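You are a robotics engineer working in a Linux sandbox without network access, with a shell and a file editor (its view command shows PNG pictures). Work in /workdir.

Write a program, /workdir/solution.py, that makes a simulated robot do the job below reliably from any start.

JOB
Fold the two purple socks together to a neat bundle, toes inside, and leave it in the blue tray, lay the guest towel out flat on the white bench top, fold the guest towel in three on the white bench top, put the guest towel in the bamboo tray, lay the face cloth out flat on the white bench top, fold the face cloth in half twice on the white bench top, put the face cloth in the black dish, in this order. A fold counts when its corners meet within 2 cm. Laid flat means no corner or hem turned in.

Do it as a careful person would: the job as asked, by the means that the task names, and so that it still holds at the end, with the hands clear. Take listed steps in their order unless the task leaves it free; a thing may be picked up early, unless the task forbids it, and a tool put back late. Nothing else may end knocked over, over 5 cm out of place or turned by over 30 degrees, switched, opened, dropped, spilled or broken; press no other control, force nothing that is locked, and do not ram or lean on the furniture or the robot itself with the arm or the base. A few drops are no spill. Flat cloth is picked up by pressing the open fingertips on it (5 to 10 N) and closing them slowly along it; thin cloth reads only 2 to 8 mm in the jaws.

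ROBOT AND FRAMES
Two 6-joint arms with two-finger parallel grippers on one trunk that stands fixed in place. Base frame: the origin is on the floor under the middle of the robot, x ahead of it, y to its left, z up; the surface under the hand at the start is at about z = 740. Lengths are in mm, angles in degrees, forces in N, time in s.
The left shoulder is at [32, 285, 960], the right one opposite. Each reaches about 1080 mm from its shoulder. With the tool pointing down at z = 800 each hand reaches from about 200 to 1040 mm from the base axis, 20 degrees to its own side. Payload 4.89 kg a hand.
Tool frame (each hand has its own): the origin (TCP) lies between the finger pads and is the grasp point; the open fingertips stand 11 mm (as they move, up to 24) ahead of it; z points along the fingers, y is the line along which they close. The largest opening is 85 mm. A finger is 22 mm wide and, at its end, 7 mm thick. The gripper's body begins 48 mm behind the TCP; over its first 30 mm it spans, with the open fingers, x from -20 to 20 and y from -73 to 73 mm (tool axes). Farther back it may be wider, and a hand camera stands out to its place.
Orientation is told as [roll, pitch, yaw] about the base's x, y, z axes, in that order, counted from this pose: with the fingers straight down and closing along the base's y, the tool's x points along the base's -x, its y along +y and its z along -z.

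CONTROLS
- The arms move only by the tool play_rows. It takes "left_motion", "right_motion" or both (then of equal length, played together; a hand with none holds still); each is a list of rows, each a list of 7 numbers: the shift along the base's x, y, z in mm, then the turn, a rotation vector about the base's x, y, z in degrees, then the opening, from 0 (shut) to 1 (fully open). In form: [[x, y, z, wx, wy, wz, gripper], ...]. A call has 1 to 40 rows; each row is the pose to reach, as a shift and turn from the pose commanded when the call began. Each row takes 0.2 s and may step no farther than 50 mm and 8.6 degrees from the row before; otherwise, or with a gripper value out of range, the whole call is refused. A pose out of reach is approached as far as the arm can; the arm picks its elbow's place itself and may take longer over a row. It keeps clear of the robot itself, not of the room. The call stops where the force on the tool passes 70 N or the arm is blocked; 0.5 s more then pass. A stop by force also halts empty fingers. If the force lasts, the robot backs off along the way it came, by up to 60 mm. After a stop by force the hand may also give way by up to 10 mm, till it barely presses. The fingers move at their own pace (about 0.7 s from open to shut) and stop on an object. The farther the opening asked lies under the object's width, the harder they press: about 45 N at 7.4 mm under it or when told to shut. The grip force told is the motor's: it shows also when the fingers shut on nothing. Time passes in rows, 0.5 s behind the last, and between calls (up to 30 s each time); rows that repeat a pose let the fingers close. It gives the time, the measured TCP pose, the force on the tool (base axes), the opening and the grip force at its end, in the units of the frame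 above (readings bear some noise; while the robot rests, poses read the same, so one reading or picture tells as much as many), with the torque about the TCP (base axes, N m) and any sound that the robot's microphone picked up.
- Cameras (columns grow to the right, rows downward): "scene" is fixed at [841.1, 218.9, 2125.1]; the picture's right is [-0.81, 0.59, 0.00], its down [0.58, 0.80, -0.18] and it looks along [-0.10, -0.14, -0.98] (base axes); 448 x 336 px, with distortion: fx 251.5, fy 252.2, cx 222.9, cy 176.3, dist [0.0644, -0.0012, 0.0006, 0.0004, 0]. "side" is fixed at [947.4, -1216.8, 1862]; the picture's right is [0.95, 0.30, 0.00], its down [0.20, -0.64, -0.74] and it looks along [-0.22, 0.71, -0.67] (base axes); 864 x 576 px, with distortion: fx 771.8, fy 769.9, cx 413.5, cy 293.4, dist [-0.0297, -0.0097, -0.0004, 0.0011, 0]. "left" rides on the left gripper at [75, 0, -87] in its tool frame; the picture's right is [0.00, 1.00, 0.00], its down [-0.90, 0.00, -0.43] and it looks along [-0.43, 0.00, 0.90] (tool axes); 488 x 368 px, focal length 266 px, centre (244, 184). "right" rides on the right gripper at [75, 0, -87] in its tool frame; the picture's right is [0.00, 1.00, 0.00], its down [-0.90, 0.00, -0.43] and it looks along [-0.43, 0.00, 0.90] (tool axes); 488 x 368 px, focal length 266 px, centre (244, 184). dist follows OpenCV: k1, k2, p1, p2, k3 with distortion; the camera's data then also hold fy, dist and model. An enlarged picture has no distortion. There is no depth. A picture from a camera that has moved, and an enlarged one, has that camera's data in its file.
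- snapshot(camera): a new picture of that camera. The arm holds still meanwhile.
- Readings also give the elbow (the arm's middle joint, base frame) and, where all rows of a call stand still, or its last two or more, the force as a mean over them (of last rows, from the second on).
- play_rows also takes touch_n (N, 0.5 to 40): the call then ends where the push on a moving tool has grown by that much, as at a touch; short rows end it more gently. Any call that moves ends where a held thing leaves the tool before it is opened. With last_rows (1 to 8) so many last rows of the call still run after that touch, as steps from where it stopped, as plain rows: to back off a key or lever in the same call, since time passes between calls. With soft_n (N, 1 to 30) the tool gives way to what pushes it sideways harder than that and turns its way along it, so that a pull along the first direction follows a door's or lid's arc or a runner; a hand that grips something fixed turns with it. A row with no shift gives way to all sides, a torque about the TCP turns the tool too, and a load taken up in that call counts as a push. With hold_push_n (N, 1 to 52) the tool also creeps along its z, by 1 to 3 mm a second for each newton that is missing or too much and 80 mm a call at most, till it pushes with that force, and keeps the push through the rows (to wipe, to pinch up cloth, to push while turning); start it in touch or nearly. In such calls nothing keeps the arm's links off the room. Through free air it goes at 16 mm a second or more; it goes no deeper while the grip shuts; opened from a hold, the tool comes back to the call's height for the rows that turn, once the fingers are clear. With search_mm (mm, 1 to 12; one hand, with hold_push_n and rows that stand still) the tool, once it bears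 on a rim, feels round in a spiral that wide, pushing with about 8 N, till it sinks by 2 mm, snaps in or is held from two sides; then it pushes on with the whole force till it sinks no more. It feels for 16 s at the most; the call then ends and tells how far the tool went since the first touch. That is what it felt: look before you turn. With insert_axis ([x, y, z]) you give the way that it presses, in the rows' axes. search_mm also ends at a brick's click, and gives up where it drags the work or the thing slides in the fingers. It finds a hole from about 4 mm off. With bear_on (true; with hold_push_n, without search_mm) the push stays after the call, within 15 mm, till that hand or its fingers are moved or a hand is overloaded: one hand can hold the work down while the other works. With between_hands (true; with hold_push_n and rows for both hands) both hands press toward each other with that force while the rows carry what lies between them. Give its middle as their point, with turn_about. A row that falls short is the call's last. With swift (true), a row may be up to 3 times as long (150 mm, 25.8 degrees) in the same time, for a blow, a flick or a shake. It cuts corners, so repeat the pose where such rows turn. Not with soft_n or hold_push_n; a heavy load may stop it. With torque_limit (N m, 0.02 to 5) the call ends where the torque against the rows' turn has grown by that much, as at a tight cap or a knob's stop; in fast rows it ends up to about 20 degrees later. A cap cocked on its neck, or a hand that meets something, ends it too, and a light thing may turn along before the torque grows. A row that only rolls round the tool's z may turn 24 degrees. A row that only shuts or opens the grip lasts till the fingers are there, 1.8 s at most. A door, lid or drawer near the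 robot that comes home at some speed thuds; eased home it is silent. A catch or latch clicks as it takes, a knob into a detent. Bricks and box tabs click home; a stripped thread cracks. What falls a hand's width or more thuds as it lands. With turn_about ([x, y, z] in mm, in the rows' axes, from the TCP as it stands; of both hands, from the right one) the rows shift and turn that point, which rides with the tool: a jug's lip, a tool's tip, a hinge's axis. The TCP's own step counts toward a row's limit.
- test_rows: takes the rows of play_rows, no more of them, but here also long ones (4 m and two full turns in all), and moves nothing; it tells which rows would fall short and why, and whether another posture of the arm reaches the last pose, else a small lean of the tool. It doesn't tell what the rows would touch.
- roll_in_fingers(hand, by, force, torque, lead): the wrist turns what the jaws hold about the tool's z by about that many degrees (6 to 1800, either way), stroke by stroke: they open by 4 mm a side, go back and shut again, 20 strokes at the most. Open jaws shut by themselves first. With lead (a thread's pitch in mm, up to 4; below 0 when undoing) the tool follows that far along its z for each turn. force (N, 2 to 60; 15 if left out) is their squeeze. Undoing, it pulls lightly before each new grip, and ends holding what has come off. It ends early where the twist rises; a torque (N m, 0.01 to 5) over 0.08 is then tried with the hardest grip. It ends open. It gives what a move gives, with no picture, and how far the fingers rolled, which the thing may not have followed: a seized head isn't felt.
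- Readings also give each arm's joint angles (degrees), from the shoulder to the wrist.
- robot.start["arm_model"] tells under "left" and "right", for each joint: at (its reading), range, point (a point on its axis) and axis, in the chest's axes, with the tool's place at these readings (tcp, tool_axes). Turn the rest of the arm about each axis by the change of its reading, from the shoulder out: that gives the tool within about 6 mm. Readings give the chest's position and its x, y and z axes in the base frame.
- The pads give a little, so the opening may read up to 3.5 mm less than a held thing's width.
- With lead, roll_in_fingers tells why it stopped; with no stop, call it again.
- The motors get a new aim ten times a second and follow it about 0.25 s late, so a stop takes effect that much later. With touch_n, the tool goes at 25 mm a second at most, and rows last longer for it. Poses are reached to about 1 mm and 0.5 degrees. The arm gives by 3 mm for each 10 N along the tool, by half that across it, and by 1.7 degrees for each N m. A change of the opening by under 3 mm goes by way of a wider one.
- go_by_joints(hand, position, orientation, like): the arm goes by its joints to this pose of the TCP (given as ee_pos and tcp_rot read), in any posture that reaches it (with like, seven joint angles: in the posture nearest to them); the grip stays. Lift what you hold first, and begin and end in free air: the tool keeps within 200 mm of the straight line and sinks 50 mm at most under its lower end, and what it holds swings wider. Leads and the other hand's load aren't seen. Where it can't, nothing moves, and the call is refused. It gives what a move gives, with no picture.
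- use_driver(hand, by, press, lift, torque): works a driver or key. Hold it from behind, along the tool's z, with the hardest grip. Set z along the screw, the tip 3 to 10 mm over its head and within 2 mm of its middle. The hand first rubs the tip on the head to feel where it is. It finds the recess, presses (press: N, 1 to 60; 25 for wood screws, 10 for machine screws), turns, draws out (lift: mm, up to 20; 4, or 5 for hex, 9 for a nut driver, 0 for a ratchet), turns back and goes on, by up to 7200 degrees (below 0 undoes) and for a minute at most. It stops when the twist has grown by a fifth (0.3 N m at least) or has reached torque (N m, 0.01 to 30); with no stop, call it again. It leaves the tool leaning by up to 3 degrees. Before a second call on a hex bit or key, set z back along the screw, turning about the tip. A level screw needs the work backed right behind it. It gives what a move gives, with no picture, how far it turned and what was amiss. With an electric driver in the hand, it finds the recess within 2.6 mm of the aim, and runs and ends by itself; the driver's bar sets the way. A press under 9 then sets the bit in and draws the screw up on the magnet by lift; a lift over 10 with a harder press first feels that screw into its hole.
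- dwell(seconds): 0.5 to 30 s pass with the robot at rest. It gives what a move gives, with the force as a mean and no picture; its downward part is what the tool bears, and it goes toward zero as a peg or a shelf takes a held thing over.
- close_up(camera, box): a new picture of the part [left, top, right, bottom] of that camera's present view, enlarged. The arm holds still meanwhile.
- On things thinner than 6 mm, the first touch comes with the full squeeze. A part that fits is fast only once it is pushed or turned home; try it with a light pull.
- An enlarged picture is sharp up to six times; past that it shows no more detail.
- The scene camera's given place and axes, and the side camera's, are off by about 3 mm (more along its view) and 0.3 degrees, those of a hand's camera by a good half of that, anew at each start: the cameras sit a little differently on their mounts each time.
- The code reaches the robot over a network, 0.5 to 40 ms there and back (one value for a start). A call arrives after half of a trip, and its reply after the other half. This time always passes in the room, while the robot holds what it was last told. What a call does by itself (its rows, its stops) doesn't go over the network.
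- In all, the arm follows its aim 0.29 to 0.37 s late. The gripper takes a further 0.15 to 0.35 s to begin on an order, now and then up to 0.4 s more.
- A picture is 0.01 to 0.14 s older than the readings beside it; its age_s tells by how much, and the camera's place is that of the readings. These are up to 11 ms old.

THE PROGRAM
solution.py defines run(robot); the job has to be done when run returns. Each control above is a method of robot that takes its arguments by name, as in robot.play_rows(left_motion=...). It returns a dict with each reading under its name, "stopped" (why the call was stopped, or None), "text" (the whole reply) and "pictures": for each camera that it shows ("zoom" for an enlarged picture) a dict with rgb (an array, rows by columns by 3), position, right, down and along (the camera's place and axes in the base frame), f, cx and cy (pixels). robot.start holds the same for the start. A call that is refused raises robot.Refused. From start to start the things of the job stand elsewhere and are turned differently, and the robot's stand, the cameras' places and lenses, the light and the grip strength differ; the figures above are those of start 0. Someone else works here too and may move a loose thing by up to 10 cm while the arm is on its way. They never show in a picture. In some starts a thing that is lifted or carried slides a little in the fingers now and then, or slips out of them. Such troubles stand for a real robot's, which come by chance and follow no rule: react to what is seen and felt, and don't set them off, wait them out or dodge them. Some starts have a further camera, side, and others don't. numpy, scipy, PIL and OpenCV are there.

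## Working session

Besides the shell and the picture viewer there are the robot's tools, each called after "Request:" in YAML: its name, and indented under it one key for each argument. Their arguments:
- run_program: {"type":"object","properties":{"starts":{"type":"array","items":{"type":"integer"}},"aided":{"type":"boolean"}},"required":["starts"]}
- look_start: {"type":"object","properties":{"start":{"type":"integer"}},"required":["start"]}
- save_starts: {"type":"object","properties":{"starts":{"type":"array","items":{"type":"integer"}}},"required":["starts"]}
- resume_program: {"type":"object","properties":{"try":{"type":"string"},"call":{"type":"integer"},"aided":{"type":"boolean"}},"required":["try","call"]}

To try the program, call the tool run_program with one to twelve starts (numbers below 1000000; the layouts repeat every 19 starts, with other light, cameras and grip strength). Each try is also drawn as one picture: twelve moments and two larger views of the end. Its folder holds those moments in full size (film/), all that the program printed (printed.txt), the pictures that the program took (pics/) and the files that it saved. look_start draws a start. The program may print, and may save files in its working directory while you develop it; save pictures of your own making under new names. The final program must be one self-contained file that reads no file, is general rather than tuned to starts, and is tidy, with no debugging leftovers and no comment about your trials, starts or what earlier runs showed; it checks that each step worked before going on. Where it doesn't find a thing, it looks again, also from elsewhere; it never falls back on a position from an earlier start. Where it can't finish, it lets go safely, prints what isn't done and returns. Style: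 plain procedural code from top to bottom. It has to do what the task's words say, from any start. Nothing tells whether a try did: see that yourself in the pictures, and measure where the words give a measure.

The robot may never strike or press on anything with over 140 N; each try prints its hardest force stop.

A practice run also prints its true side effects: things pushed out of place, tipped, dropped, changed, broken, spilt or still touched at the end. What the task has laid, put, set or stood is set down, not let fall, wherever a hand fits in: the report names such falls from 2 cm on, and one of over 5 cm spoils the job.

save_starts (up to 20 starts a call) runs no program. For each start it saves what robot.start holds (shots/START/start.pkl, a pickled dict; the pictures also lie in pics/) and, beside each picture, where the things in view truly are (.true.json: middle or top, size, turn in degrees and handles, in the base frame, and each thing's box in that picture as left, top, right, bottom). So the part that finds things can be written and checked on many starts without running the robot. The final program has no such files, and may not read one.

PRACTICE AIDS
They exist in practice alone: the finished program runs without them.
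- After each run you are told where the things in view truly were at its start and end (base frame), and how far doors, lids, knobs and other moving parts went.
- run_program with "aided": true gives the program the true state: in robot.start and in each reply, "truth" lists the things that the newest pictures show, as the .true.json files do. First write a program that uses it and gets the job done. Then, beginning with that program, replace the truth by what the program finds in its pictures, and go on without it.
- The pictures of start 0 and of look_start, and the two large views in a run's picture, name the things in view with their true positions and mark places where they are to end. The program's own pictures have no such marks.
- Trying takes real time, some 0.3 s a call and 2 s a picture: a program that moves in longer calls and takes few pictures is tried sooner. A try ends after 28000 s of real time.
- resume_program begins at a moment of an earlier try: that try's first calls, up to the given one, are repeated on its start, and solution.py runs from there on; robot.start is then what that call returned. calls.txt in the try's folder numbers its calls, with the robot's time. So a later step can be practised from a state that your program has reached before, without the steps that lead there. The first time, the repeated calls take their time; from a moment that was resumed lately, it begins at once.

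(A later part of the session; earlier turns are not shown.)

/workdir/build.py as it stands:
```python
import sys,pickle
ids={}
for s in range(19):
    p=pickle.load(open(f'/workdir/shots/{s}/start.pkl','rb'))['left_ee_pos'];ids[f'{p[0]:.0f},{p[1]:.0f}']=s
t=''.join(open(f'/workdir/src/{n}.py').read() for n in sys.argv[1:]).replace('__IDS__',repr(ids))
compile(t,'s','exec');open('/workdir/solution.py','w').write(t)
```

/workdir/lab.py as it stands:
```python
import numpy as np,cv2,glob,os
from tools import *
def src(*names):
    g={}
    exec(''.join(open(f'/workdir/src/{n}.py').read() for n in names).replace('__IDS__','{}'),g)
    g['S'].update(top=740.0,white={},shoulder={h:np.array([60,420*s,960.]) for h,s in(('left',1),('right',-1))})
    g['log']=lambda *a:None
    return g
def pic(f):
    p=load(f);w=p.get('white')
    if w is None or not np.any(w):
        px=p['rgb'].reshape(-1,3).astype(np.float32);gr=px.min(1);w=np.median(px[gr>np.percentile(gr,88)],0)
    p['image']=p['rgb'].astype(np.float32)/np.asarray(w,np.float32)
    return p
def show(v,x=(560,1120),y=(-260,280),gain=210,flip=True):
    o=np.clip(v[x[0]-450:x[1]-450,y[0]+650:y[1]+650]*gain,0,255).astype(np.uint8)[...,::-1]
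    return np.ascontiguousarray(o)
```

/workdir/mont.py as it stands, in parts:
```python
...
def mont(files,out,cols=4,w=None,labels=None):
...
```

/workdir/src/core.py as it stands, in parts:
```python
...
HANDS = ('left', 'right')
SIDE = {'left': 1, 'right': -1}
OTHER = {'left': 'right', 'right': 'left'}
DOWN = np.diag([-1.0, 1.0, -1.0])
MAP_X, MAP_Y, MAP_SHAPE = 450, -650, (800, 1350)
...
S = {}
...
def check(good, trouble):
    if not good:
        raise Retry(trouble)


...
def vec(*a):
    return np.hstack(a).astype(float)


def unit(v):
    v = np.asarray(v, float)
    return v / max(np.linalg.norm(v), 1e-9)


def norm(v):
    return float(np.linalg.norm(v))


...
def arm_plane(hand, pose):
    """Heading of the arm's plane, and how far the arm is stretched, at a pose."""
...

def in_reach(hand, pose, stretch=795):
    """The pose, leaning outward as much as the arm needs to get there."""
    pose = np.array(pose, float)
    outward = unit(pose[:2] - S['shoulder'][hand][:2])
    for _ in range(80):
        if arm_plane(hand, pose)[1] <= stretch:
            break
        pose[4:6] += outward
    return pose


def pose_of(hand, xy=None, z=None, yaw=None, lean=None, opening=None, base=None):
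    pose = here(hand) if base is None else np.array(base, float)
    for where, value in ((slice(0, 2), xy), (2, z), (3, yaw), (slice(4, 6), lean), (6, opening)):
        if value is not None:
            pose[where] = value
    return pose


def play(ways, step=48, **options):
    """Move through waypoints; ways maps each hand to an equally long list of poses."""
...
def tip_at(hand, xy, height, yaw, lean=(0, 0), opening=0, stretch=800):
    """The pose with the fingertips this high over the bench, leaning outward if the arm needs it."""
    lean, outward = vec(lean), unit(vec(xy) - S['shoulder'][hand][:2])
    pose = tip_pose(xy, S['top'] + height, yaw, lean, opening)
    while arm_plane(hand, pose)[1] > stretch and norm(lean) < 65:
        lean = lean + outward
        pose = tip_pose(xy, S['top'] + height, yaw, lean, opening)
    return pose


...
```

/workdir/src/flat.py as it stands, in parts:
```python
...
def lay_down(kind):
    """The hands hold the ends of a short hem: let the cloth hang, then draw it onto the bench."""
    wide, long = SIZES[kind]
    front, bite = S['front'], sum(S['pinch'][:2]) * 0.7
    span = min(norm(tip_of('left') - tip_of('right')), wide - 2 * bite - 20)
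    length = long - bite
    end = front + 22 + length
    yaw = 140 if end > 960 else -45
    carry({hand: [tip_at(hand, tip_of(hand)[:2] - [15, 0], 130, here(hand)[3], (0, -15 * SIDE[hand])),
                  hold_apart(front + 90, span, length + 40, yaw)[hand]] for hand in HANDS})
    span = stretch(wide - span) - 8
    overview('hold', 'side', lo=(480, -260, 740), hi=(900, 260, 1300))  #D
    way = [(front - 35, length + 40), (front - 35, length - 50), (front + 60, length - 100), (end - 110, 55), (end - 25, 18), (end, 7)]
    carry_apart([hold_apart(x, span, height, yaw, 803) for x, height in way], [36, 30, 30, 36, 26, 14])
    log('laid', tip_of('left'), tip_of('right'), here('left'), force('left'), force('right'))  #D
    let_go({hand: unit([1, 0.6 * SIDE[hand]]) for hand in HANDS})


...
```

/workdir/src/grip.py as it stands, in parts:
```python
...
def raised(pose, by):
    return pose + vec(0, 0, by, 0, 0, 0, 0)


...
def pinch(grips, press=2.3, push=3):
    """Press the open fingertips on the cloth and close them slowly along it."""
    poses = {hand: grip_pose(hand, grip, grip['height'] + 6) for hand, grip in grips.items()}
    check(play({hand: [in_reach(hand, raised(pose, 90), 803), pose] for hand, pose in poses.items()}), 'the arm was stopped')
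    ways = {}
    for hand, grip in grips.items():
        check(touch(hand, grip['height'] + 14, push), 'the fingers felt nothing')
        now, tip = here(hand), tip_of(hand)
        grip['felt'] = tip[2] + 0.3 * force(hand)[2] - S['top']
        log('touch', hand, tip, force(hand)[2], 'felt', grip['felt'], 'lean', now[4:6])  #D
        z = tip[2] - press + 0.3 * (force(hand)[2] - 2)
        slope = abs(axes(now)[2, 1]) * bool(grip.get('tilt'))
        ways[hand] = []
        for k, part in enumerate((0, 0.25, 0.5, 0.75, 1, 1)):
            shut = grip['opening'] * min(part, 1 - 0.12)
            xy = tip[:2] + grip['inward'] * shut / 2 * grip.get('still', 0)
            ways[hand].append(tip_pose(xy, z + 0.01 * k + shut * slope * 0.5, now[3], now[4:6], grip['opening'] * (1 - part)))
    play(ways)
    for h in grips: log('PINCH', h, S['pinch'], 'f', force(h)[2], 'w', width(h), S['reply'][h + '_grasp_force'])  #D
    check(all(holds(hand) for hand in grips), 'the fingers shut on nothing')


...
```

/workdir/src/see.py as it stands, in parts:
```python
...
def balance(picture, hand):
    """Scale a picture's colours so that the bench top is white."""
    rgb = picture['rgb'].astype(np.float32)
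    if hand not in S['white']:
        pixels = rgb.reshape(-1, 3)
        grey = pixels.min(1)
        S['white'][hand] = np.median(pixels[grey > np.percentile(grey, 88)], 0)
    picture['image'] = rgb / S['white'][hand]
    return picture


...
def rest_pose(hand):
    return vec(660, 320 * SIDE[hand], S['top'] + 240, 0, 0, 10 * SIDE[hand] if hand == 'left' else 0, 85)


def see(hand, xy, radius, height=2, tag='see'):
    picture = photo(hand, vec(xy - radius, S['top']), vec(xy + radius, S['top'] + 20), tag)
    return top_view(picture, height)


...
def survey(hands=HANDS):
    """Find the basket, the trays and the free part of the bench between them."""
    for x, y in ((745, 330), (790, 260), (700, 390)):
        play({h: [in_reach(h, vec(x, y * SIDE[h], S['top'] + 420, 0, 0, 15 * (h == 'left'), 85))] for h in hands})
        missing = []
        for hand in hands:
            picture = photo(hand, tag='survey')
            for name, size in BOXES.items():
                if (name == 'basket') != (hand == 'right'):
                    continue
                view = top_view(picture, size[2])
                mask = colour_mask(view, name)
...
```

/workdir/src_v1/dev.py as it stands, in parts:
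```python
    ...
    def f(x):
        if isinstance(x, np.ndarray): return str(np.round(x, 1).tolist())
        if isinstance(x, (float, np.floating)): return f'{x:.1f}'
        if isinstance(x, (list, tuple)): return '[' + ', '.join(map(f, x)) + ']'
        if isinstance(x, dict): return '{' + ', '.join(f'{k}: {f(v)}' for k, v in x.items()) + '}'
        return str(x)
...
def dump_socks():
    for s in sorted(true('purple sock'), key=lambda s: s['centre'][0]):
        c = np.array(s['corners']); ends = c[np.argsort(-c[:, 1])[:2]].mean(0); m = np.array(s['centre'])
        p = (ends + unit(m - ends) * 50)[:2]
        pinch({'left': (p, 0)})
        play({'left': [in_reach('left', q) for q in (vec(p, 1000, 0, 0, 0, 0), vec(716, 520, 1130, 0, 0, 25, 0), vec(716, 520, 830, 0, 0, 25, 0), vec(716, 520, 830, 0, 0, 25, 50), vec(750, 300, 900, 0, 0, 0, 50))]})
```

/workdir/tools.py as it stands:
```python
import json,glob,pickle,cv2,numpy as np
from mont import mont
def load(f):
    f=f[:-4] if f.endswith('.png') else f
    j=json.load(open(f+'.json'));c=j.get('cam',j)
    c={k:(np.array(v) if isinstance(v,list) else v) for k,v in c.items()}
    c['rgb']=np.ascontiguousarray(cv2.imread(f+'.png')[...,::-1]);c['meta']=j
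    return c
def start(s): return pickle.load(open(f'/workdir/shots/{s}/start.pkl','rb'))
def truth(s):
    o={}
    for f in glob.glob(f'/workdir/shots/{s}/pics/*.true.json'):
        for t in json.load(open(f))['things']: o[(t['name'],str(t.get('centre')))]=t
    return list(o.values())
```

```bash
cd /workdir; sed -i 's/pixels\[grey > np.percentile(grey, 88)\]/pixels[grey >= np.percentile(grey, 88)]/' src/see.py; python build.py core see grip socks flat dev e3 && time python d3.py 5000 | cut -c1-220
```

```text
  ! ('bundle_socks>fold_socks_at>fold', 'arms w3 grip') 16
  ! ('bundle_socks>fold_socks_at>fold>let_go', 'arms w3 grip') -35
  ! ('bundle_socks>fold_socks_at>look', 'arms w3 grip') -27
  ! ('lay_flat>unfold>lay_down', 'right w2 basket') 8
  ! ('lay_flat>unfold>lay_down>let_go', 'right w2 basket') -45
  ! ('lay_flat>unfold>lay_down>let_go', 'left w2 trays') -45
  ! ('lay_flat>unfold>lay_down>let_go', 'left w1 trays') -45
  ! ('lay_flat>unfold>lay_down>let_go', 'right w1 basket') -45
  ! ('lay_flat>unfold>lay_down>let_go', 'left w2 bench') -45
  ! ('lay_flat>unfold>lay_down>let_go', 'right reach') -805
  ! ('lay_flat>unfold>lay_down>let_go', 'left reach') -840
  ! ('lay_flat>unfold>lay_down>let_go', 'left w1 bench') -45
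  ! ('lay_flat>unfold>lay_down>let_go', 'right w1 bench') -45
  ! ('lay_flat>unfold>lay_down>let_go', 'left grip bench') -45
  ! ('lay_flat>unfold>lay_down>let_go', 'right grip bench') -45
  ! ('lay_flat>look', 'left reach') -993
  ! ('lay_flat>look', 'left grip bench') -45
  ! ('lay_flat>look', 'left w1 bench') -45
  ! ('lay_flat>look', 'right reach') -1025
  ! ('lay_flat>look', 'right grip bench') -45
  ! ('lay_flat>look', 'right w1 bench') -45
  ! ('lay_flat>look', 'left w2 bench') -45
  ! ('lay_flat>look', 'right w1 basket') -45
  ! ('lay_flat>look', 'left w1 trays') -45
  ! ('lay_flat>look', 'left w2 trays') -45
  ! ('lay_flat>look', 'right w2 bench') -45
  ! ('lay_flat>look', 'left w3 bench') -45
  ! ('lay_flat>pinch', 'left reach') -614
  ! ('lay_flat>pinch', 'right reach') -1376
  ! ('lay_flat>pinch', 'left grip bench') -45
  ! ('lay_flat>pinch', 'left w1 trays') -44
  ! ('lay_flat>pinch', 'left fl bench') -42
  ! ('lay_flat>pinch', 'left cam bench') 5
  ! ('lay_flat>pinch>touch', 'right reach') -1376
  ! ('lay_flat>lay_down', 'right reach') -1337
  ! ('lay_flat>lay_down', 'left reach') -1164
  ! ('lay_flat>lay_down>stretch', 'left reach') -584
  ! ('lay_flat>lay_down>stretch', 'right reach') -1227
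  ! ('lay_flat>lay_down>stretch', 'right grip bench') -45
  ! ('lay_flat>lay_down>stretch', 'right cam bench') -25
  ! ('lay_flat>lay_down>stretch', 'right w1 bench') -45
  ! ('lay_flat>lay_down>stretch', 'right fl bench') -42
  ! ('lay_flat>lay_down', 'right grip bench') -45
  ! ('lay_flat>lay_down', 'right w1 bench') -45
  ! ('lay_flat>lay_down', 'right cam bench') -25
  ! ('lay_flat>lay_down', 'right fl bench') -42
  ! ('lay_flat>lay_down', 'left cam bench') -25
  ! ('lay_flat>lay_down', 'left grip bench') -45
  ! ('lay_flat>lay_down', 'left fl bench') -42
  ! ('lay_flat>lay_down', 'right fl basket') -42
  ! ('lay_flat>lay_down', 'right w1 basket') -45
  ! ('lay_flat>lay_down', 'left w1 trays') -45
  ! ('lay_flat>lay_down', 'left w1 bench') -45
  ! ('lay_flat>lay_down>let_go', 'left reach') -574
  ! ('lay_flat>lay_down>let_go', 'left grip bench') -45
  ! ('lay_flat>lay_down>let_go', 'left w1 bench') -45
  ! ('lay_flat>lay_down>let_go', 'right reach') -602
  ! ('lay_flat>lay_down>let_go', 'right grip bench') -45
  ! ('lay_flat>lay_down>let_go', 'right w1 bench') -45
  ! ('lay_flat>lay_down>let_go', 'right w1 basket') -45
  ! ('lay_flat>lay_down>let_go', 'left fl bench') -42
  ! ('lay_flat>lay_down>let_go', 'left fl trays') -42
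  ! ('lay_flat>lay_down>let_go', 'right fl basket') -4
  ! ('lay_flat>lay_down>let_go', 'left w3 trays') -45
  ! ('lay_flat>lay_down>let_go', 'left w3 bench') -45
  ! ('lay_flat>lay_down>let_go', 'left w1 trays') -45
  ! ('lay_flat>lay_down>let_go', 'right w3 basket') -45
  ! ('lay_flat>look', 'left fl bench') -42
  ! ('lay_flat>look', 'right w3 basket') -45
  ! ('lay_flat>look', 'left cam bench') -25
sim s 225 calls 111
0s/0: {pinch: [36, -2, 0, 0], wipe: 45, back: 0, parts: 3, across: 1, wide: 85} towel
2s/0: blue tray {middle: [716.0, 531.0], turn: 3.2, mirror: 1, share: 1.0}
2s/1: bamboo tray {middle: [940.0, 435.0], turn: -2.5, mirror: 1, share: 1.0}
2s/1: black dish {middle: [708.0, 313.0], turn: 0.0, mirror: 1, share: 1.0}
2s/1: basket {middle: [800.0, -370.0], turn: 2.5, mirror: 1, share: 1.0}
2s/1: front 588.0 gap [-212.8, 223.0]
5s/3: socks {middle: [670.0, -1.0], turn: 100.0, mirror: 1, share: 1.0} {middle: [900.0, -20.0], turn: 80.0, mirror: 1, share: 1.0}
8s/3: touch left [989.8, 128.3, 743.3] 2.5 felt 4.1 lean [13.4, -4.2]
9s/3: touch right [934.0, -178.3, 743.3] 2.5 felt 4.1 lean [0.0, 0.0]
11s/3: PINCH left [36, -2, 0, 0] f 0.0 w 4 40
11s/3: PINCH right [36, -2, 0, 0] f 0.0 w 4 40
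24s/6: stacked {middle: [670.0, 0.0], turn: 100.0, mirror: 1, share: 1.0} 1.4 34578
24s/6: fold right [765.1, -173.7] 136.3
27s/6: touch right [754.9, -161.4, 742.0] 2.5 felt 2.8 lean [0.0, 0.0]
29s/6: PINCH right [36, -2, 0, 0] f 0.0 w 4 40
34s/7: laid [[663.6, 22.3, 742.1]]
39s/7: fold left [682.6, 180.5] 131.5
41s/7: touch left [678.5, 165.1, 742.0] 2.5 felt 2.8 lean [-0.0, -0.0]
43s/7: PINCH left [36, -2, 0, 0] f 0.0 w 4 40
48s/8: laid [[664.0, -26.4, 742.2]]
56s/9: touch left [660.6, -7.5, 756.0] 2.5 felt 16.8 lean [0.0, 0.0]
58s/9: PINCH left [36, -2, 0, 0] f 0.0 w 4 40
65s/9: in tray [716.0, 531.0, 745.0]
81s/11: touch right [726.0, -391.0, 743.4] 2.5 felt 4.1 lean [0.0, 0.0]
83s/11: PINCH right [36, -2, 0, 0] f 0.0 w 4 40
93s/14: length 353.0 {at: [773.1, -23.8], inward: [0.6, -0.8], flaw: 0.0, index: 363}
105s/15: quad [150.8, 201.0, 150.5, 200.5] 30534 30651
105s/15: corners [{at: [710.7, -115.6], inward: [0.2, 1.0], flaw: 0.0, index: 149}, {at: [884.7, -14.9], inward: [-1.0, 0.3], flaw: 0.0, index: 348}, {at: [809.2, 115.2], inward: [-0.3, -1.0], flaw: 0.0, index: 497}, {at
109s/15: touch left [650.9, 10.7, 743.3] 2.5 felt 4.1 lean [0.0, -0.0]
110s/15: PINCH left [36, -2, 0, 0] f 0.0 w 4 40
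122s/18: length 542.5 {at: [663.2, -120.4], inward: [0.6, 0.8], flaw: 0.0, index: 108}
125s/18: touch right [672.2, -107.2, 743.3] 2.5 felt 4.1 lean [0.0, 0.0]
126s/18: PINCH right [36, -2, 0, 0] f 0.0 w 4 40
135s/20: stretch False 583.1 [0.0, 0.0, 0.0] [0.0, 0.0, 0.0] 4 4 None
144s/20: apex [898.0, 289.6, 835.0] [{at: [747.4, 149.1], inward: [1.0, -0.0], flaw: 0.0, index: 0}]
147s/21: touch right [763.4, 148.4, 743.3] 2.5 felt 4.1 lean [-0.0, -0.0]
149s/21: PINCH right [36, -2, 0, 0] f 0.0 w 4 40
159s/22: stretch False 300.0 [0.0, 0.0, 0.0] [0.0, 0.0, 0.0] 4 4 None
165s/23: laid [1086.2, 151.1, 747.0] [1086.2, -140.9, 747.0] [1072.1, 160.4, 770.5, 140.0, 37.7, -24.9, 0.0] [0.0, 0.0, 0.0] [0.0, 0.0, 0.0]
179s/25: HEM [{at: [609.0, 160.0], inward: [0.7, -0.7], flaw: 0.0, index: 1268}, {at: [609.0, -141.0], inward: [0.7, 0.7], flaw: 0.0, index: 1}]
187s/26: touch left [620.5, 148.9, 743.3] 2.5 felt 4.1 lean [-0.0, 0.0]
188s/26: touch right [620.5, -129.8, 743.3] 2.5 felt 4.1 lean [-0.0, 0.0]
190s/27: PINCH left [36, -2, 0, 0] f 0.0 w 4 40
190s/27: PINCH right [36, -2, 0, 0] f 0.0 w 4 40
195s/28: stretch False 300.0 [0.0, 0.0, 0.0] [0.0, 0.0, 0.0] 4 4 None
211s/30: laid [1086.2, 151.1, 747.0] [1086.2, -140.9, 747.0] [1072.1, 160.4, 770.5, 140.0, 37.7, -24.9, 0.0] [0.0, 0.0, 0.0] [0.0, 0.0, 0.0]
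225s/32: quad [301.0, 502.0, 303.0, 502.0] 152484 152409
225s/32: FLAT 2

  ! ('bundle_socks>fold_socks_at>fold>let_go', 'arms w3 grip') -19
  ! ('bundle_socks>fold_socks_at>look', 'arms w3 grip') -1
sim s 194 calls 112
171s/20: HEM [{at: [610.0, 150.0], inward: [0.7, -0.7], flaw: 0.0, index: 803}, {at: [610.0, -130.0], inward: [0.7, 0.7], flaw: 0.0, index: 0}]
194s/23: FLAT 2

real	0m56.881s
user	0m56.564s
sys	0m1.542s
```

```bash
cd /workdir; python - <<'E'
t=open('src/core.py').read()
a=t.index('def in_reach');b=t.index('def pose_of')
t=t[:a]+'''def in_reach(hand, pose, stretch=795):
    """The pose, leaning outward as much as the arm needs to get there; failing that, drawn in."""
    pose = np.array(pose, float)
    outward = unit(pose[:2] - S['shoulder'][hand][:2])
    for _ in range(300):
        if arm_plane(hand, pose)[1] <= stretch:
            break
        if norm(pose[4:6]) < MOST_LEAN:
            pose[4:6] += outward
        else:
            pose[:2] -= outward
    return pose


'''+t[b:]
t=t.replace("norm(lean) < 65","norm(lean) < MOST_LEAN").replace("DOWN = np","MOST_LEAN = 44\nDOWN = np")
open('src/core.py','w').write(t)
t=open('src/see.py').read()
t=t.replace("""        play({h: [in_reach(h, vec(x, y * SIDE[h], S['top'] + 420, 0, 0, 15 * (h == 'left'), 85))] for h in hands})""",
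"""        poses = {'left': vec(x, y, S['top'] + 420, 0, 0, 15, 85), 'right': vec(x - 45, -y, S['top'] + 420, 0, 0, 0, 85)}
        play({hand: [in_reach(hand, poses[hand])] for hand in hands})""")
open('src/see.py','w').write(t)
t=open('src/grip.py').read()
t=t.replace("""    check(play({hand: [in_reach(hand, raised(pose, 90), 803), pose] for hand, pose in poses.items()}), 'the arm was stopped')
""","""    ways = {hand: [rest_pose(hand)] * 2 for hand in HANDS if S['opening'][hand] > 0}
    ways.update({hand: [in_reach(hand, raised(pose, 90), 803), pose] for hand, pose in poses.items()})
    check(play(ways), 'the arm was stopped')
""")
open('src/grip.py','w').write(t)
t=open('src/flat.py').read()
t=t.replace("end = front + 22 + length","end = front + 12 + length")
open('src/flat.py','w').write(t)
E
python build.py core see grip socks flat dev e3 && time python d3.py 0 | cut -c1-220
python - <<'E'
import sys;sys.path.insert(0,'/workdir')
from tools import *
for s in range(19):
    print(s,[(np.array(t['corners'])[:,0].min(),np.array(t['corners'])[:,0].max()) for t in sorted((t for t in truth(s) if t['name']=='purple sock'),key=lambda t:t['centre'][0])].__repr__().replace('np.float64',''),end='; ')
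E
```

```text
sim s 206 calls 106

sim s 195 calls 112
173s/19: HEM [{at: [610.0, 150.0], inward: [0.7, -0.7], flaw: 0.0, index: 803}, {at: [610.0, -131.0], inward: [0.7, 0.7], flaw: 0.0, index: 1}]
195s/22: FLAT 2

0 [((607.0), (783.0)), ((822.0), (977.0))]; 1 [((645.0), (750.0)), ((809.0), (992.0))]; 2 [((630.0), (747.0)), ((830.0), (969.0))]; 3 [((602.0), (779.0)), ((851.0), (964.0))]; 4 [((612.0), (780.0)), ((814.0), (987.0))]; 5 [((609.0), (771.0)), ((846.0), (951.0))]; 6 [((649.0), (746.0)), ((851.0), (965.0))]; 7 [((616.0), (764.0)), ((811.0), (999.0))]; 8 [((600.0), (781.0)), ((848.0), (949.0))]; 9 [((623.0), (756.0)), ((825.0), (974.0))]; 10 [((625.0), (753.0)), ((817.0), (994.0))]; 11 [((607.0), (784.0)), ((851.0), (945.0))]; 12 [((625.0), (754.0)), ((845.0), (969.0))]; 13 [((612.0), (768.0)), ((842.0), (955.0))]; 14 [((638.0), (739.0)), ((829.0), (979.0))]; 15 [((605.0), (785.0)), ((831.0), (967.0))]; 16 [((637.0), (739.0)), ((818.0), (982.0))]; 17 [((614.0), (766.0)), ((813.0), (999.0))]; 18 [((613.0), (778.0)), ((836.0), (961.0))]; 
real	0m47.342s
user	0m47.199s
sys	0m1.294s
```

Request:
run_program:
  starts: [0,1,2,3,4,5,6,7,8,11,13,16]
  aided: true

```text
start 0: the program ran to its end; ended at 246 s after 107 calls; force stops 0; side effects: none; picture: runs/006_start0/film.png
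truly, at the start (base frame, mm): sock tray top [716.0, 524.0, 745.0], turned -87.0 degrees; purple sock middle [669.0, -16.0, 742.0]; purple sock middle [927.0, -29.0, 742.0]; guest towel middle [737.0, -423.0, 777.0]; white bench top top [938.0, 33.0, 740.0], turned -90.0 degrees; bath tray top [941.0, 442.0, 745.0], turned -89.0 degrees; face cloth middle [854.0, -410.0, 767.0]; cloth dish top [708.0, 313.0, 745.0], turned -90.0 degrees; brown laundry basket middle [771.0, -367.0, 772.0], turned -90.0 degrees; black dish middle [708.0, 313.0, 751.0], turned -90.0 degrees
truly, at the end (base frame, mm): sock tray top [716.0, 524.0, 745.0], turned -87.0 degrees; purple sock middle [705.0, 532.0, 763.0]; purple sock middle [724.0, 530.0, 760.0]; guest towel middle [827.0, -102.0, 755.0]; white bench top top [938.0, 33.0, 740.0], turned -90.0 degrees; bath tray top [941.0, 442.0, 745.0], turned -89.0 degrees; face cloth middle [854.0, -410.0, 767.0]; cloth dish top [708.0, 313.0, 745.0], turned -90.0 degrees; brown laundry basket middle [771.0, -367.0, 772.0], turned -90.0 degrees
truly, parts that move: room door lever turns from 0 (shut) to 40 (open) degrees: -0 at the start, -0 to -0 on the way, -0 at the end

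start 1: the program ran to its end; ended at 277 s after 136 calls; force stops 0; side effects: none; picture: runs/006_start1/film.png
truly, at the start (base frame, mm): sock tray top [703.0, 524.0, 745.0], turned -86.0 degrees; purple sock middle [668.0, -39.0, 742.0]; purple sock middle [927.0, -12.0, 742.0]; guest towel middle [737.0, -440.0, 777.0]; white bench top top [938.0, 33.0, 740.0], turned -90.0 degrees; bath tray top [949.0, 406.0, 745.0], turned -86.0 degrees; face cloth middle [854.0, -432.0, 767.0]; cloth dish top [708.0, 313.0, 745.0], turned -90.0 degrees; brown laundry basket middle [773.0, -385.0, 772.0], turned -93.0 degrees; black dish middle [708.0, 313.0, 751.0], turned -90.0 degrees
truly, at the end (base frame, mm): sock tray top [703.0, 524.0, 745.0], turned -86.0 degrees; purple sock middle [700.0, 528.0, 764.0]; purple sock middle [714.0, 526.0, 763.0]; guest towel middle [738.0, -445.0, 776.0]; white bench top top [938.0, 33.0, 740.0], turned -90.0 degrees; bath tray top [949.0, 406.0, 745.0], turned -86.0 degrees; face cloth middle [767.0, 1.0, 746.0]; cloth dish top [708.0, 313.0, 745.0], turned -90.0 degrees; brown laundry basket middle [773.0, -390.0, 772.0], turned -92.0 degrees
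truly, parts that move: room door lever turns from 0 (shut) to 40 (open) degrees: -0 at the start, -0 to -0 on the way, -0 at the end

start 2: the program ran to its end; ended at 276 s after 130 calls; force stops 0; side effects: none; picture: runs/006_start2/film.png
truly, at the start (base frame, mm): sock tray top [708.0, 523.0, 745.0], turned -92.0 degrees; purple sock middle [928.0, -9.0, 742.0]; purple sock middle [718.0, 14.0, 742.0]; guest towel middle [757.0, -446.0, 777.0]; white bench top top [938.0, 33.0, 740.0], turned -90.0 degrees; bath tray top [935.0, 418.0, 745.0], turned -87.0 degrees; face cloth middle [873.0, -430.0, 767.0]; cloth dish top [708.0, 313.0, 745.0], turned -90.0 degrees; brown laundry basket middle [790.0, -389.0, 772.0], turned -89.0 degrees; black dish middle [708.0, 313.0, 751.0], turned -90.0 degrees
truly, at the end (base frame, mm): sock tray top [708.0, 523.0, 745.0], turned -92.0 degrees; purple sock middle [718.0, 528.0, 764.0]; purple sock middle [715.0, 503.0, 760.0]; guest towel middle [844.0, -129.0, 756.0]; white bench top top [938.0, 33.0, 740.0], turned -90.0 degrees; bath tray top [935.0, 418.0, 745.0], turned -87.0 degrees; face cloth middle [873.0, -430.0, 767.0]; cloth dish top [708.0, 313.0, 745.0], turned -90.0 degrees; brown laundry basket middle [790.0, -389.0, 772.0], turned -89.0 degrees

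start 3: the program ran to its end; ended at 204 s after 90 calls; force stops 0; side effects: none; picture: runs/006_start3/film.png
truly, at the start (base frame, mm): sock tray top [698.0, 516.0, 745.0], turned -89.0 degrees; purple sock middle [717.0, -13.0, 742.0]; purple sock middle [878.0, -21.0, 743.0]; guest towel middle [808.0, -447.0, 777.0]; white bench top top [938.0, 33.0, 740.0], turned -90.0 degrees; bath tray top [937.0, 427.0, 745.0], turned -87.0 degrees; face cloth middle [925.0, -433.0, 767.0]; cloth dish top [708.0, 313.0, 745.0], turned -90.0 degrees; black dish middle [708.0, 313.0, 751.0], turned -90.0 degrees; brown laundry basket middle [842.0, -391.0, 772.0], turned -90.0 degrees
truly, at the end (base frame, mm): sock tray top [698.0, 516.0, 745.0], turned -89.0 degrees; purple sock middle [687.0, 521.0, 758.0]; purple sock middle [729.0, 515.0, 771.0]; guest towel middle [809.0, -447.0, 777.0]; white bench top top [938.0, 33.0, 740.0], turned -90.0 degrees; bath tray top [937.0, 427.0, 745.0], turned -87.0 degrees; face cloth middle [722.0, -4.0, 743.0]; cloth dish top [708.0, 313.0, 745.0], turned -90.0 degrees; brown laundry basket middle [843.0, -391.0, 772.0], turned -90.0 degrees
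truly, parts that move: room door lever turns from 0 (shut) to 40 (open) degrees: -0 at the start, -0 to -0 on the way, -0 at the end

start 4: the program ran to its end; ended at 233 s after 105 calls; force stops 0; side effects: none; picture: runs/006_start4/film.png
truly, at the start (base frame, mm): sock tray top [698.0, 517.0, 745.0], turned -84.0 degrees; purple sock middle [927.0, -27.0, 742.0]; purple sock middle [669.0, 11.0, 742.0]; guest towel middle [751.0, -444.0, 777.0]; white bench top top [938.0, 33.0, 740.0], turned -90.0 degrees; bath tray top [940.0, 401.0, 745.0], turned -88.0 degrees; face cloth middle [867.0, -424.0, 767.0]; cloth dish top [708.0, 313.0, 745.0], turned -90.0 degrees; black dish middle [708.0, 313.0, 751.0], turned -90.0 degrees; brown laundry basket middle [782.0, -386.0, 772.0], turned -87.0 degrees
truly, at the end (base frame, mm): sock tray top [698.0, 517.0, 745.0], turned -84.0 degrees; purple sock middle [684.0, 496.0, 757.0]; purple sock middle [685.0, 511.0, 759.0]; guest towel middle [751.0, -444.0, 777.0]; white bench top top [938.0, 33.0, 740.0], turned -90.0 degrees; bath tray top [940.0, 401.0, 745.0], turned -88.0 degrees; face cloth middle [730.0, -2.0, 743.0]; cloth dish top [708.0, 313.0, 745.0], turned -90.0 degrees; brown laundry basket middle [781.0, -386.0, 772.0], turned -87.0 degrees
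truly, parts that move: room door lever turns from 0 (shut) to 40 (open) degrees: -0 at the start, -0 to -0 on the way, -0 at the end

start 5: the program ran to its end; ended at 242 s after 113 calls; force stops 0; side effects: none; picture: runs/006_start5/film.png
truly, at the start (base frame, mm): sock tray top [718.0, 524.0, 745.0], turned -89.0 degrees; purple sock middle [928.0, -23.0, 742.0]; purple sock middle [717.0, -5.0, 742.0]; guest towel middle [738.0, -444.0, 777.0]; white bench top top [938.0, 33.0, 740.0], turned -90.0 degrees; bath tray top [933.0, 410.0, 745.0], turned -93.0 degrees; face cloth middle [855.0, -431.0, 767.0]; cloth dish top [708.0, 313.0, 745.0], turned -90.0 degrees; brown laundry basket middle [772.0, -388.0, 772.0], turned -90.0 degrees; black dish middle [708.0, 313.0, 751.0], turned -90.0 degrees
truly, at the end (base frame, mm): sock tray top [718.0, 524.0, 745.0], turned -89.0 degrees; purple sock middle [716.0, 520.0, 761.0]; purple sock middle [718.0, 522.0, 764.0]; guest towel middle [827.0, 81.0, 758.0]; white bench top top [938.0, 33.0, 740.0], turned -90.0 degrees; bath tray top [933.0, 410.0, 745.0], turned -93.0 degrees; face cloth middle [855.0, -431.0, 767.0]; cloth dish top [708.0, 313.0, 745.0], turned -90.0 degrees; brown laundry basket middle [772.0, -388.0, 772.0], turned -90.0 degrees
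truly, parts that move: room door lever turns from 0 (shut) to 40 (open) degrees: -0 at the start, -0 to -0 on the way, -0 at the end

start 6: the program ran to its end; ended at 170 s after 73 calls; force stops 0; side effects: none; picture: runs/006_start6/film.png
truly, at the start (base frame, mm): sock tray top [705.0, 520.0, 745.0], turned -89.0 degrees; purple sock middle [878.0, -24.0, 742.0]; purple sock middle [668.0, 25.0, 742.0]; guest towel middle [769.0, -444.0, 777.0]; white bench top top [938.0, 33.0, 740.0], turned -90.0 degrees; bath tray top [932.0, 420.0, 745.0], turned -86.0 degrees; face cloth middle [885.0, -430.0, 767.0]; cloth dish top [708.0, 313.0, 745.0], turned -90.0 degrees; black dish middle [708.0, 313.0, 751.0], turned -90.0 degrees; brown laundry basket middle [803.0, -387.0, 772.0], turned -90.0 degrees
truly, at the end (base frame, mm): sock tray top [705.0, 520.0, 745.0], turned -89.0 degrees; purple sock middle [724.0, 515.0, 787.0]; purple sock middle [726.0, 523.0, 758.0]; guest towel middle [773.0, -438.0, 777.0]; white bench top top [938.0, 33.0, 740.0], turned -90.0 degrees; bath tray top [932.0, 420.0, 745.0], turned -86.0 degrees; face cloth middle [871.0, -125.0, 765.0]; cloth dish top [708.0, 313.0, 745.0], turned -90.0 degrees; brown laundry basket middle [807.0, -382.0, 772.0], turned -89.0 degrees
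truly, parts that move: room door lever turns from 0 (shut) to 40 (open) degrees: -0 at the start, -0 to -0 on the way, -0 at the end

start 7: the program ran to its end; ended at 213 s after 87 calls; force stops 0; side effects: none; picture: runs/006_start7/film.png
truly, at the start (base frame, mm): sock tray top [694.0, 521.0, 745.0], turned -85.0 degrees; purple sock middle [880.0, 8.0, 742.0]; purple sock middle [717.0, 1.0, 743.0]; guest towel middle [854.0, -418.0, 777.0]; white bench top top [938.0, 33.0, 740.0], turned -90.0 degrees; bath tray top [950.0, 431.0, 745.0], turned -97.0 degrees; face cloth middle [972.0, -418.0, 767.0]; cloth dish top [708.0, 313.0, 745.0], turned -90.0 degrees; black dish middle [708.0, 313.0, 751.0], turned -90.0 degrees
truly, at the end (base frame, mm): sock tray top [694.0, 521.0, 745.0], turned -85.0 degrees; purple sock middle [715.0, 534.0, 784.0]; purple sock middle [698.0, 527.0, 759.0]; guest towel middle [842.0, -72.0, 758.0]; white bench top top [938.0, 33.0, 740.0], turned -90.0 degrees; bath tray top [950.0, 431.0, 745.0], turned -97.0 degrees; face cloth middle [972.0, -418.0, 767.0]; cloth dish top [708.0, 313.0, 745.0], turned -90.0 degrees; brown laundry basket middle [895.0, -366.0, 772.0], turned -97.0 degrees
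truly, parts that move: room door lever turns from 0 (shut) to 40 (open) degrees: -0 at the start, -0 to -0 on the way, -0 at the end

start 8: the program ran to its end; ended at 316 s after 138 calls; force stops 0; side effects: none; picture: runs/006_start8/film.png
truly, at the start (base frame, mm): sock tray top [738.0, 518.0, 745.0], turned -91.0 degrees; purple sock middle [928.0, -20.0, 742.0]; purple sock middle [717.0, 12.0, 742.0]; guest towel middle [826.0, -438.0, 777.0]; white bench top top [938.0, 33.0, 740.0], turned -90.0 degrees; bath tray top [951.0, 413.0, 745.0], turned -91.0 degrees; face cloth middle [944.0, -435.0, 767.0]; cloth dish top [708.0, 313.0, 745.0], turned -90.0 degrees; black dish middle [708.0, 313.0, 751.0], turned -90.0 degrees; brown laundry basket middle [865.0, -385.0, 772.0], turned -95.0 degrees
truly, at the end (base frame, mm): sock tray top [738.0, 518.0, 745.0], turned -91.0 degrees; purple sock middle [729.0, 533.0, 775.0]; purple sock middle [736.0, 525.0, 770.0]; guest towel middle [843.0, 111.0, 762.0]; white bench top top [938.0, 33.0, 740.0], turned -90.0 degrees; bath tray top [951.0, 413.0, 745.0], turned -91.0 degrees; face cloth middle [944.0, -435.0, 767.0]; cloth dish top [708.0, 313.0, 745.0], turned -90.0 degrees; brown laundry basket middle [866.0, -385.0, 772.0], turned -95.0 degrees
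truly, parts that move: room door lever turns from 0 (shut) to 40 (open) degrees: -0 at the start, -0 to -0 on the way, -0 at the end

start 11: the program ran to its end; ended at 289 s after 141 calls; force stops 0; side effects: cloth dish was pushed out of place; picture: runs/006_start11/film.png
truly, at the start (base frame, mm): sock tray top [717.0, 513.0, 745.0], turned -91.0 degrees; purple sock middle [928.0, 5.0, 743.0]; purple sock middle [669.0, -10.0, 742.0]; guest towel middle [772.0, -436.0, 777.0]; white bench top top [938.0, 33.0, 740.0], turned -90.0 degrees; bath tray top [937.0, 405.0, 745.0], turned -86.0 degrees; face cloth middle [889.0, -429.0, 767.0]; cloth dish top [708.0, 313.0, 745.0], turned -90.0 degrees; black dish middle [708.0, 313.0, 751.0], turned -90.0 degrees; brown laundry basket middle [809.0, -382.0, 772.0], turned -93.0 degrees
truly, at the end (base frame, mm): sock tray top [717.0, 513.0, 745.0], turned -91.0 degrees; purple sock middle [717.0, 512.0, 762.0]; purple sock middle [710.0, 512.0, 767.0]; guest towel middle [772.0, -436.0, 777.0]; white bench top top [938.0, 33.0, 740.0], turned -90.0 degrees; bath tray top [937.0, 405.0, 745.0], turned -86.0 degrees; face cloth middle [683.0, 61.0, 759.0]; cloth dish top [701.0, 202.0, 745.0], turned -95.0 degrees; brown laundry basket middle [809.0, -382.0, 772.0], turned -93.0 degrees
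truly, parts that move: room door lever turns from 0 (shut) to 40 (open) degrees: -0 at the start, -0 to -0 on the way, -0 at the end

start 13: the program ran to its end; ended at 243 s after 116 calls; force stops 0; side effects: none; picture: runs/006_start13/film.png
truly, at the start (base frame, mm): sock tray top [689.0, 521.0, 745.0], turned -87.0 degrees; purple sock middle [717.0, -1.0, 742.0]; purple sock middle [928.0, 8.0, 742.0]; guest towel middle [782.0, -427.0, 777.0]; white bench top top [938.0, 33.0, 740.0], turned -90.0 degrees; bath tray top [931.0, 439.0, 745.0], turned -93.0 degrees; face cloth middle [899.0, -416.0, 767.0]; cloth dish top [708.0, 313.0, 745.0], turned -90.0 degrees; brown laundry basket middle [818.0, -371.0, 772.0], turned -92.0 degrees; black dish middle [708.0, 313.0, 751.0], turned -90.0 degrees; blue tray middle [689.0, 521.0, 756.0], turned -87.0 degrees
truly, at the end (base frame, mm): sock tray top [689.0, 521.0, 745.0], turned -87.0 degrees; purple sock middle [700.0, 531.0, 766.0]; purple sock middle [700.0, 540.0, 764.0]; guest towel middle [843.0, 101.0, 758.0]; white bench top top [938.0, 33.0, 740.0], turned -90.0 degrees; bath tray top [931.0, 439.0, 745.0], turned -93.0 degrees; face cloth middle [899.0, -416.0, 767.0]; cloth dish top [708.0, 313.0, 745.0], turned -90.0 degrees; brown laundry basket middle [818.0, -371.0, 772.0], turned -92.0 degrees
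truly, parts that move: room door lever turns from 0 (shut) to 40 (open) degrees: -0 at the start, -0 to -0 on the way, -0 at the end

start 16: the program ran to its end; ended at 277 s after 133 calls; force stops 0; side effects: none; picture: runs/006_start16/film.png
truly, at the start (base frame, mm): sock tray top [722.0, 517.0, 745.0], turned -86.0 degrees; purple sock middle [927.0, 9.0, 742.0]; purple sock middle [718.0, -11.0, 742.0]; guest towel middle [846.0, -448.0, 777.0]; white bench top top [938.0, 33.0, 740.0], turned -90.0 degrees; bath tray top [947.0, 400.0, 745.0], turned -88.0 degrees; face cloth middle [963.0, -436.0, 767.0]; cloth dish top [708.0, 313.0, 745.0], turned -90.0 degrees; black dish middle [708.0, 313.0, 751.0], turned -90.0 degrees; brown laundry basket middle [881.0, -392.0, 772.0], turned -91.0 degrees
truly, at the end (base frame, mm): sock tray top [722.0, 517.0, 745.0], turned -86.0 degrees; purple sock middle [718.0, 518.0, 763.0]; purple sock middle [723.0, 527.0, 762.0]; guest towel middle [848.0, -447.0, 776.0]; white bench top top [938.0, 33.0, 740.0], turned -90.0 degrees; bath tray top [947.0, 400.0, 745.0], turned -88.0 degrees; face cloth middle [780.0, 11.0, 745.0]; cloth dish top [708.0, 313.0, 745.0], turned -90.0 degrees; brown laundry basket middle [882.0, -392.0, 772.0], turned -91.0 degrees
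truly, parts that move: room door lever turns from 0 (shut) to 40 (open) degrees: -0 at the start, -0 to -0 on the way, -0 at the end
```

```bash
cd /workdir; for s in 0 1 2 3 4 5 6 7 8 11 13 16; do echo "== $s $(head -1 runs/006_start$s/log.txt | cut -d: -f2-)"; grep -E "PINCH|RETRY|SOCKS|FLAT|END|HEM|STOP|stretch|length|quad|stacked" runs/006_start$s/log.txt | sed -E 's/\/[0-9]+:/ /; s/PINCH (l|r)[a-z]+ \[[^]]*\] f ([0-9.-]+) w ([0-9.]+) .*/\1\2\/\3/; s/\{at: .*flaw: ([0-9.]+).*/f\1/; s/stacked \{.*\} /stk /; s/RETRY the /!/; s/stopped in row ([0-9]+) \((l|r)[a-z]+ hand\): the (held|push|force|arm).*/\2\3/; s/^[0-9]+s +//' | tr '\n' ';' ; echo; done | cut -c1-900
```

```text
== 0  {pinch: [36, -2, 0, 0], wipe: 45, back: 0, parts: 3, across: 1, wide: 85} towel
l2.7/3.0;r6.5/3.3;stk 23.0 39291;r4.2/2.8;r6.1/3.7;l5.3/3.1;l10.4/13.1;r7.3/10.8;length 256.3 f0.6;r3.7/0.0;!fingers shut on nothing;r5.4/3.2;length 418.5 f0.1;quad [273.1, 251.0, 129.3, 104.9] 38284 30801;r6.6/8.2;length 388.5 f2.3;END it does not lie flat;
== 1  {pinch: [32, 9, 1, 0], wipe: 0, back: 25, parts: 3, across: 1, wide: 85} cloth
l4.4/3.5;r5.9/3.5;stk 32.0 38342;r4.8/2.7;r4.2/4.0;l5.5/5.0;l4.3/4.9;l6.5/12.9;r6.4/10.3;length 232.1 f1.6;r5.3/5.1;length 291.0 f0.7;r5.6/6.7;length 297.9 f0.1;l3.5/4.3;length 359.1 f0.0;r5.2/8.5;stretch True 303.9 [1.3, -3.2, -0.2] [-0.5, 2.7, -0.7] 2.4 7.3 rforce;r4.5/4.8;stretch True 223.3 [-0.9, -1.3, -0.1] [0.7, 1.0, -0.2] 2.4 4.4 rforce;END it does not lie flat;
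== 2  {pinch: [26, 8, 1, 0], wipe: 0, back: 0, parts: 4, across: 1, wide: 85} towel
l5.1/2.0;r3.1/3.6;stk 7.2 34416;l4.4/3.6;l4.1/3.2;l4.1/4.5;r3.7/3.8;r5.5/4.1;l5.4/15.0;r7.3/13.2;length 273.8 f11.2;r5.7/3.3;length 428.4 f0.6;l5.1/4.4;length 463.9 f3.0;r5.6/3.6;length 412.1 f2.7;END it does not lie flat;
== 3  {pinch: [36, -2, 1, 5], wipe: 45, back: 0, parts: 4, across: 1, wide: 85} cloth
l1.3/0.1;r3.6/4.2;SOCKS the fingers shut on nothing;l6.4/6.7;l6.7/5.7;r11.1/9.0;length 193.3 f0.9;r5.1/5.0;length 360.9 f0.1;l7.3/5.6;stretch True 295.3 [-0.2, -2.6, 0.2] [0.8, 2.2, -0.2] 5.5 2.4 lforce;l5.1/3.2;stretch True 234.0 [0.4, -1.6, -0.1] [0.2, 0.4, 0.0] 2.9 2.4 lforce;HEM [f0.2;l7.1/3.2;r7.9/4.3;stretch True 242.6 [-0.2, -0.3, -0.5] [0.1, 1.4, -0.1] 3.2 3.1 lforce;quad [271.7, 269.5, 264.8, 264.7] 71966 72126;FLAT 2;
== 4  {pinch: [36, -2, 0, 0], wipe: 0, back: 25, parts: 3, across: 0, wide: 85} cloth
l4.7/3.0;r5.1/2.8;stk 20.4 38486;l6.7/8.0;r7.8/3.0;l8.2/13.4;r6.8/9.8;length 218.6 f2.2;r5.7/6.2;length 264.8 f2.1;r7.0/2.8;length 357.1 f0.0;l4.5/8.5;stretch True 261.7 [0.2, -2.6, 0.0] [0.4, 1.4, -0.5] 4.5 2.1 rforce;l5.6/4.1;stretch True 218.9 [-0.6, -2.6, -0.7] [0.8, 2.4, 0.0] 4.1 2.1 lforce;quad [268.4, 264.0, 258.9, 268.8] 70869 70548;FLAT 2;
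== 5  {pinch: [32, 9, 1, 0], wipe: 0, back: 0, parts: 3, across: 0, wide: 85} towel
l4.1/5.0;r6.4/4.5;stk 11.0 36812;l6.8/4.8;l3.7/3.1;r6.8/7.1;l5.3/18.1;r7.5/12.9;length 251.1 f2.0;r7.3/6.0;length 453.4 f0.2;l3.3/4.9;length 405.1 f0.9;l7.0/6.9;length 451.2 f0.6;quad [209.8, 85.1, 328.3, 169.5] 37875 29101;END it does not lie flat;
== 6  {pinch: [26, 8, 1, 0], wipe: 45, back: 0, parts: 4, across: 0, wide: 85} cloth
l3.5/0.0;r4.9/2.7;SOCKS the fingers shut on nothing;l8.6/6.4;l6.3/6.1;r7.8/9.9;length 208.1 f5.0;r4.2/0.0;!fingers shut on nothing;r0.1/0.2;!fingers shut on nothing;r1.4/0.0;!fingers shut on nothing;END it does not lie flat;
== 7  {pinch: [36, -2, 1, 5], wipe: 0, back: 25, parts: 4, across: 0, wide: 85} towel
l4.7/3.9;r0.8/0.1;SOCKS the fingers shut on nothing;l8.4/6.4;l5.6/6.0;r7.4/12.9;length 316.2 f1.7;r9.1/7.9;length 368.0 f0.3;r4.2/3.6;length 420.1 f0.4;quad [158.1, 205.8, 212.5, 181.8] 40753 35119;r5.3/4.0;length 410.9 f0.6;END it does not lie flat;
== 8  {pinch: [36, -2, 0, 0], wipe: 0, back: 0, parts: 4, across: 1, wide: 60} towel
l4.4/3.7;r4.7/3.1;stk 12.4 34973;r4.8/2.5;r4.9/3.0;r3.7/8.2;l5.3/3.9;l6.5/4.4;l3.8/4.0;SOCKS the socks did not stay folded;l8.6/11.0;r4.5/12.9;length 303.0 f2.0;r7.6/6.9;length 264.3 f3.7;r4.7/8.0;length 368.4 f5.0;l7.0/8.0;length 371.7 f1.8;END it does not lie flat;
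== 11  {pinch: [32, 9, 1, 0], wipe: 45, back: 0, parts: 4, across: 1, wide: 60} cloth
l3.9/3.2;r3.6/3.2;stk 28.8 40328;r3.5/3.0;r7.2/3.6;r5.8/6.4;l1.8/9.0;l11.0/13.0;r7.5/10.5;length 207.8 f1.3;r5.0/2.9;length 309.0 f3.5;l4.9/5.5;STOP rheld;stretch True 227.7 [-0.7, 0.0, 0.2] [0.3, -0.1, 0.7] 5.5 0.0 rheld;!cloth slipped;l14.1/2.7;length 344.1 f0.3;r3.6/4.7;stretch True 253.3 [0.3, -3.4, -0.2] [-1.1, 2.0, -0.5] 2.5 4.0 rforce;r5.4/4.7;stretch True 239.5 [-0.5, -2.5, 0.1] [0.8, 2.0, -0.4] 2.9 4.0 rforce;HEM [f0.0;l5.3/4.9;r4.9/3.0;STOP rheld;!cloth slipped or the arm was stopped;END it does not lie flat;
== 13  {pinch: [26, 8, 1, 0], wipe: 0, back: 25, parts: 3, across: 1, wide: 60} towel
l4.2/3.0;r5.6/1.3;stk 9.6 36299;r5.3/2.6;r4.9/3.4;l5.9/1.8;l6.3/3.5;l8.7/9.5;r7.9/10.9;length 279.7 f11.9;r3.2/3.8;length 432.8 f5.1;l4.3/4.9;length 397.2 f0.1;r4.7/0.1;!fingers shut on nothing;END it does not lie flat;
== 16  {pinch: [36, -2, 1, 5], wipe: 0, back: 0, parts: 3, across: 1, wide: 60} cloth
l4.1/4.3;r2.5/3.4;stk 11.8 35248;r7.0/5.5;l9.2/3.8;l7.8/13.9;r7.5/8.4;length 227.2 f1.1;r9.6/3.2;length 385.6 f0.2;l4.8/4.3;stretch True 323.3 [-1.6, -2.4, -1.2] [0.3, 3.3, 0.1] 4.3 3.4 lforce;l8.0/5.4;stretch True 245.4 [0.1, -1.3, 0.0] [-0.6, 1.9, -0.4] 2.4 2.7 lforce;HEM [f0.2;l4.6/5.5;r4.6/2.6;STOP rheld;!cloth slipped or the arm was stopped;l6.5/4.0;length 334.2 f2.7;r7.7/6.0;stretch True 244.8 [-0.1, -2.3, -0.2] [-1.1, 2.2, -0.1] 2.9 4.5 rforce;r7.1/3.6;stretch True 236.8 [0.0, -1.2, -1.0] [0.0, 0.8, 0.2] 2.1 3.6 rforce;END it does not lie flat;
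```

```bash
cd /workdir; cat > vs.py <<'E'
from lab import *
import sys,re
g=src('core','see')
def tv(f,x=(560,1120),y=(-260,280),h=3):
    p=pic(f);return show(g['top_view'](p,h),x,y)
def auto(f,kind,r=230):
    p=pic(f);v=g['top_view'](p,3);b=g['blobs'](g['colour_mask'](v,kind),1500)
    c=np.clip(np.argwhere(b[0]).mean(0) if b else [300,650],r,[800-r,1350-r]).astype(int)
    return np.ascontiguousarray(np.clip(v[c[0]-r:c[0]+r,c[1]-r:c[1]+r]*215,0,255).astype(np.uint8)[...,::-1])
def files(run,s,tags):
    return [f for f in sorted(glob.glob(f'/workdir/runs/{run}_start{s}/k*.png')) if re.fullmatch(tags,f[:-4].split('_')[-1])]
E
python - <<'E'
from vs import *
ims=[];lab=[]
for s in (0,1,2,3,4,5,6,7,8,11,13,16):
    fs=files('006',s,'stack|fold')[:4];t=files('006',s,'tray')
    row=[auto(f,'sock',210 if 'stack' in f else 150) for f in fs]+[np.zeros((9,9,3),np.uint8)]*(4-len(fs))+[auto(t[0],'sock',110) if t else np.zeros((9,9,3),np.uint8)]
    ims+=row;lab+=[str(s)]+['']*4
mont(ims,'v/a.png',10,200,lab)
E
```

```text
(no output)
```

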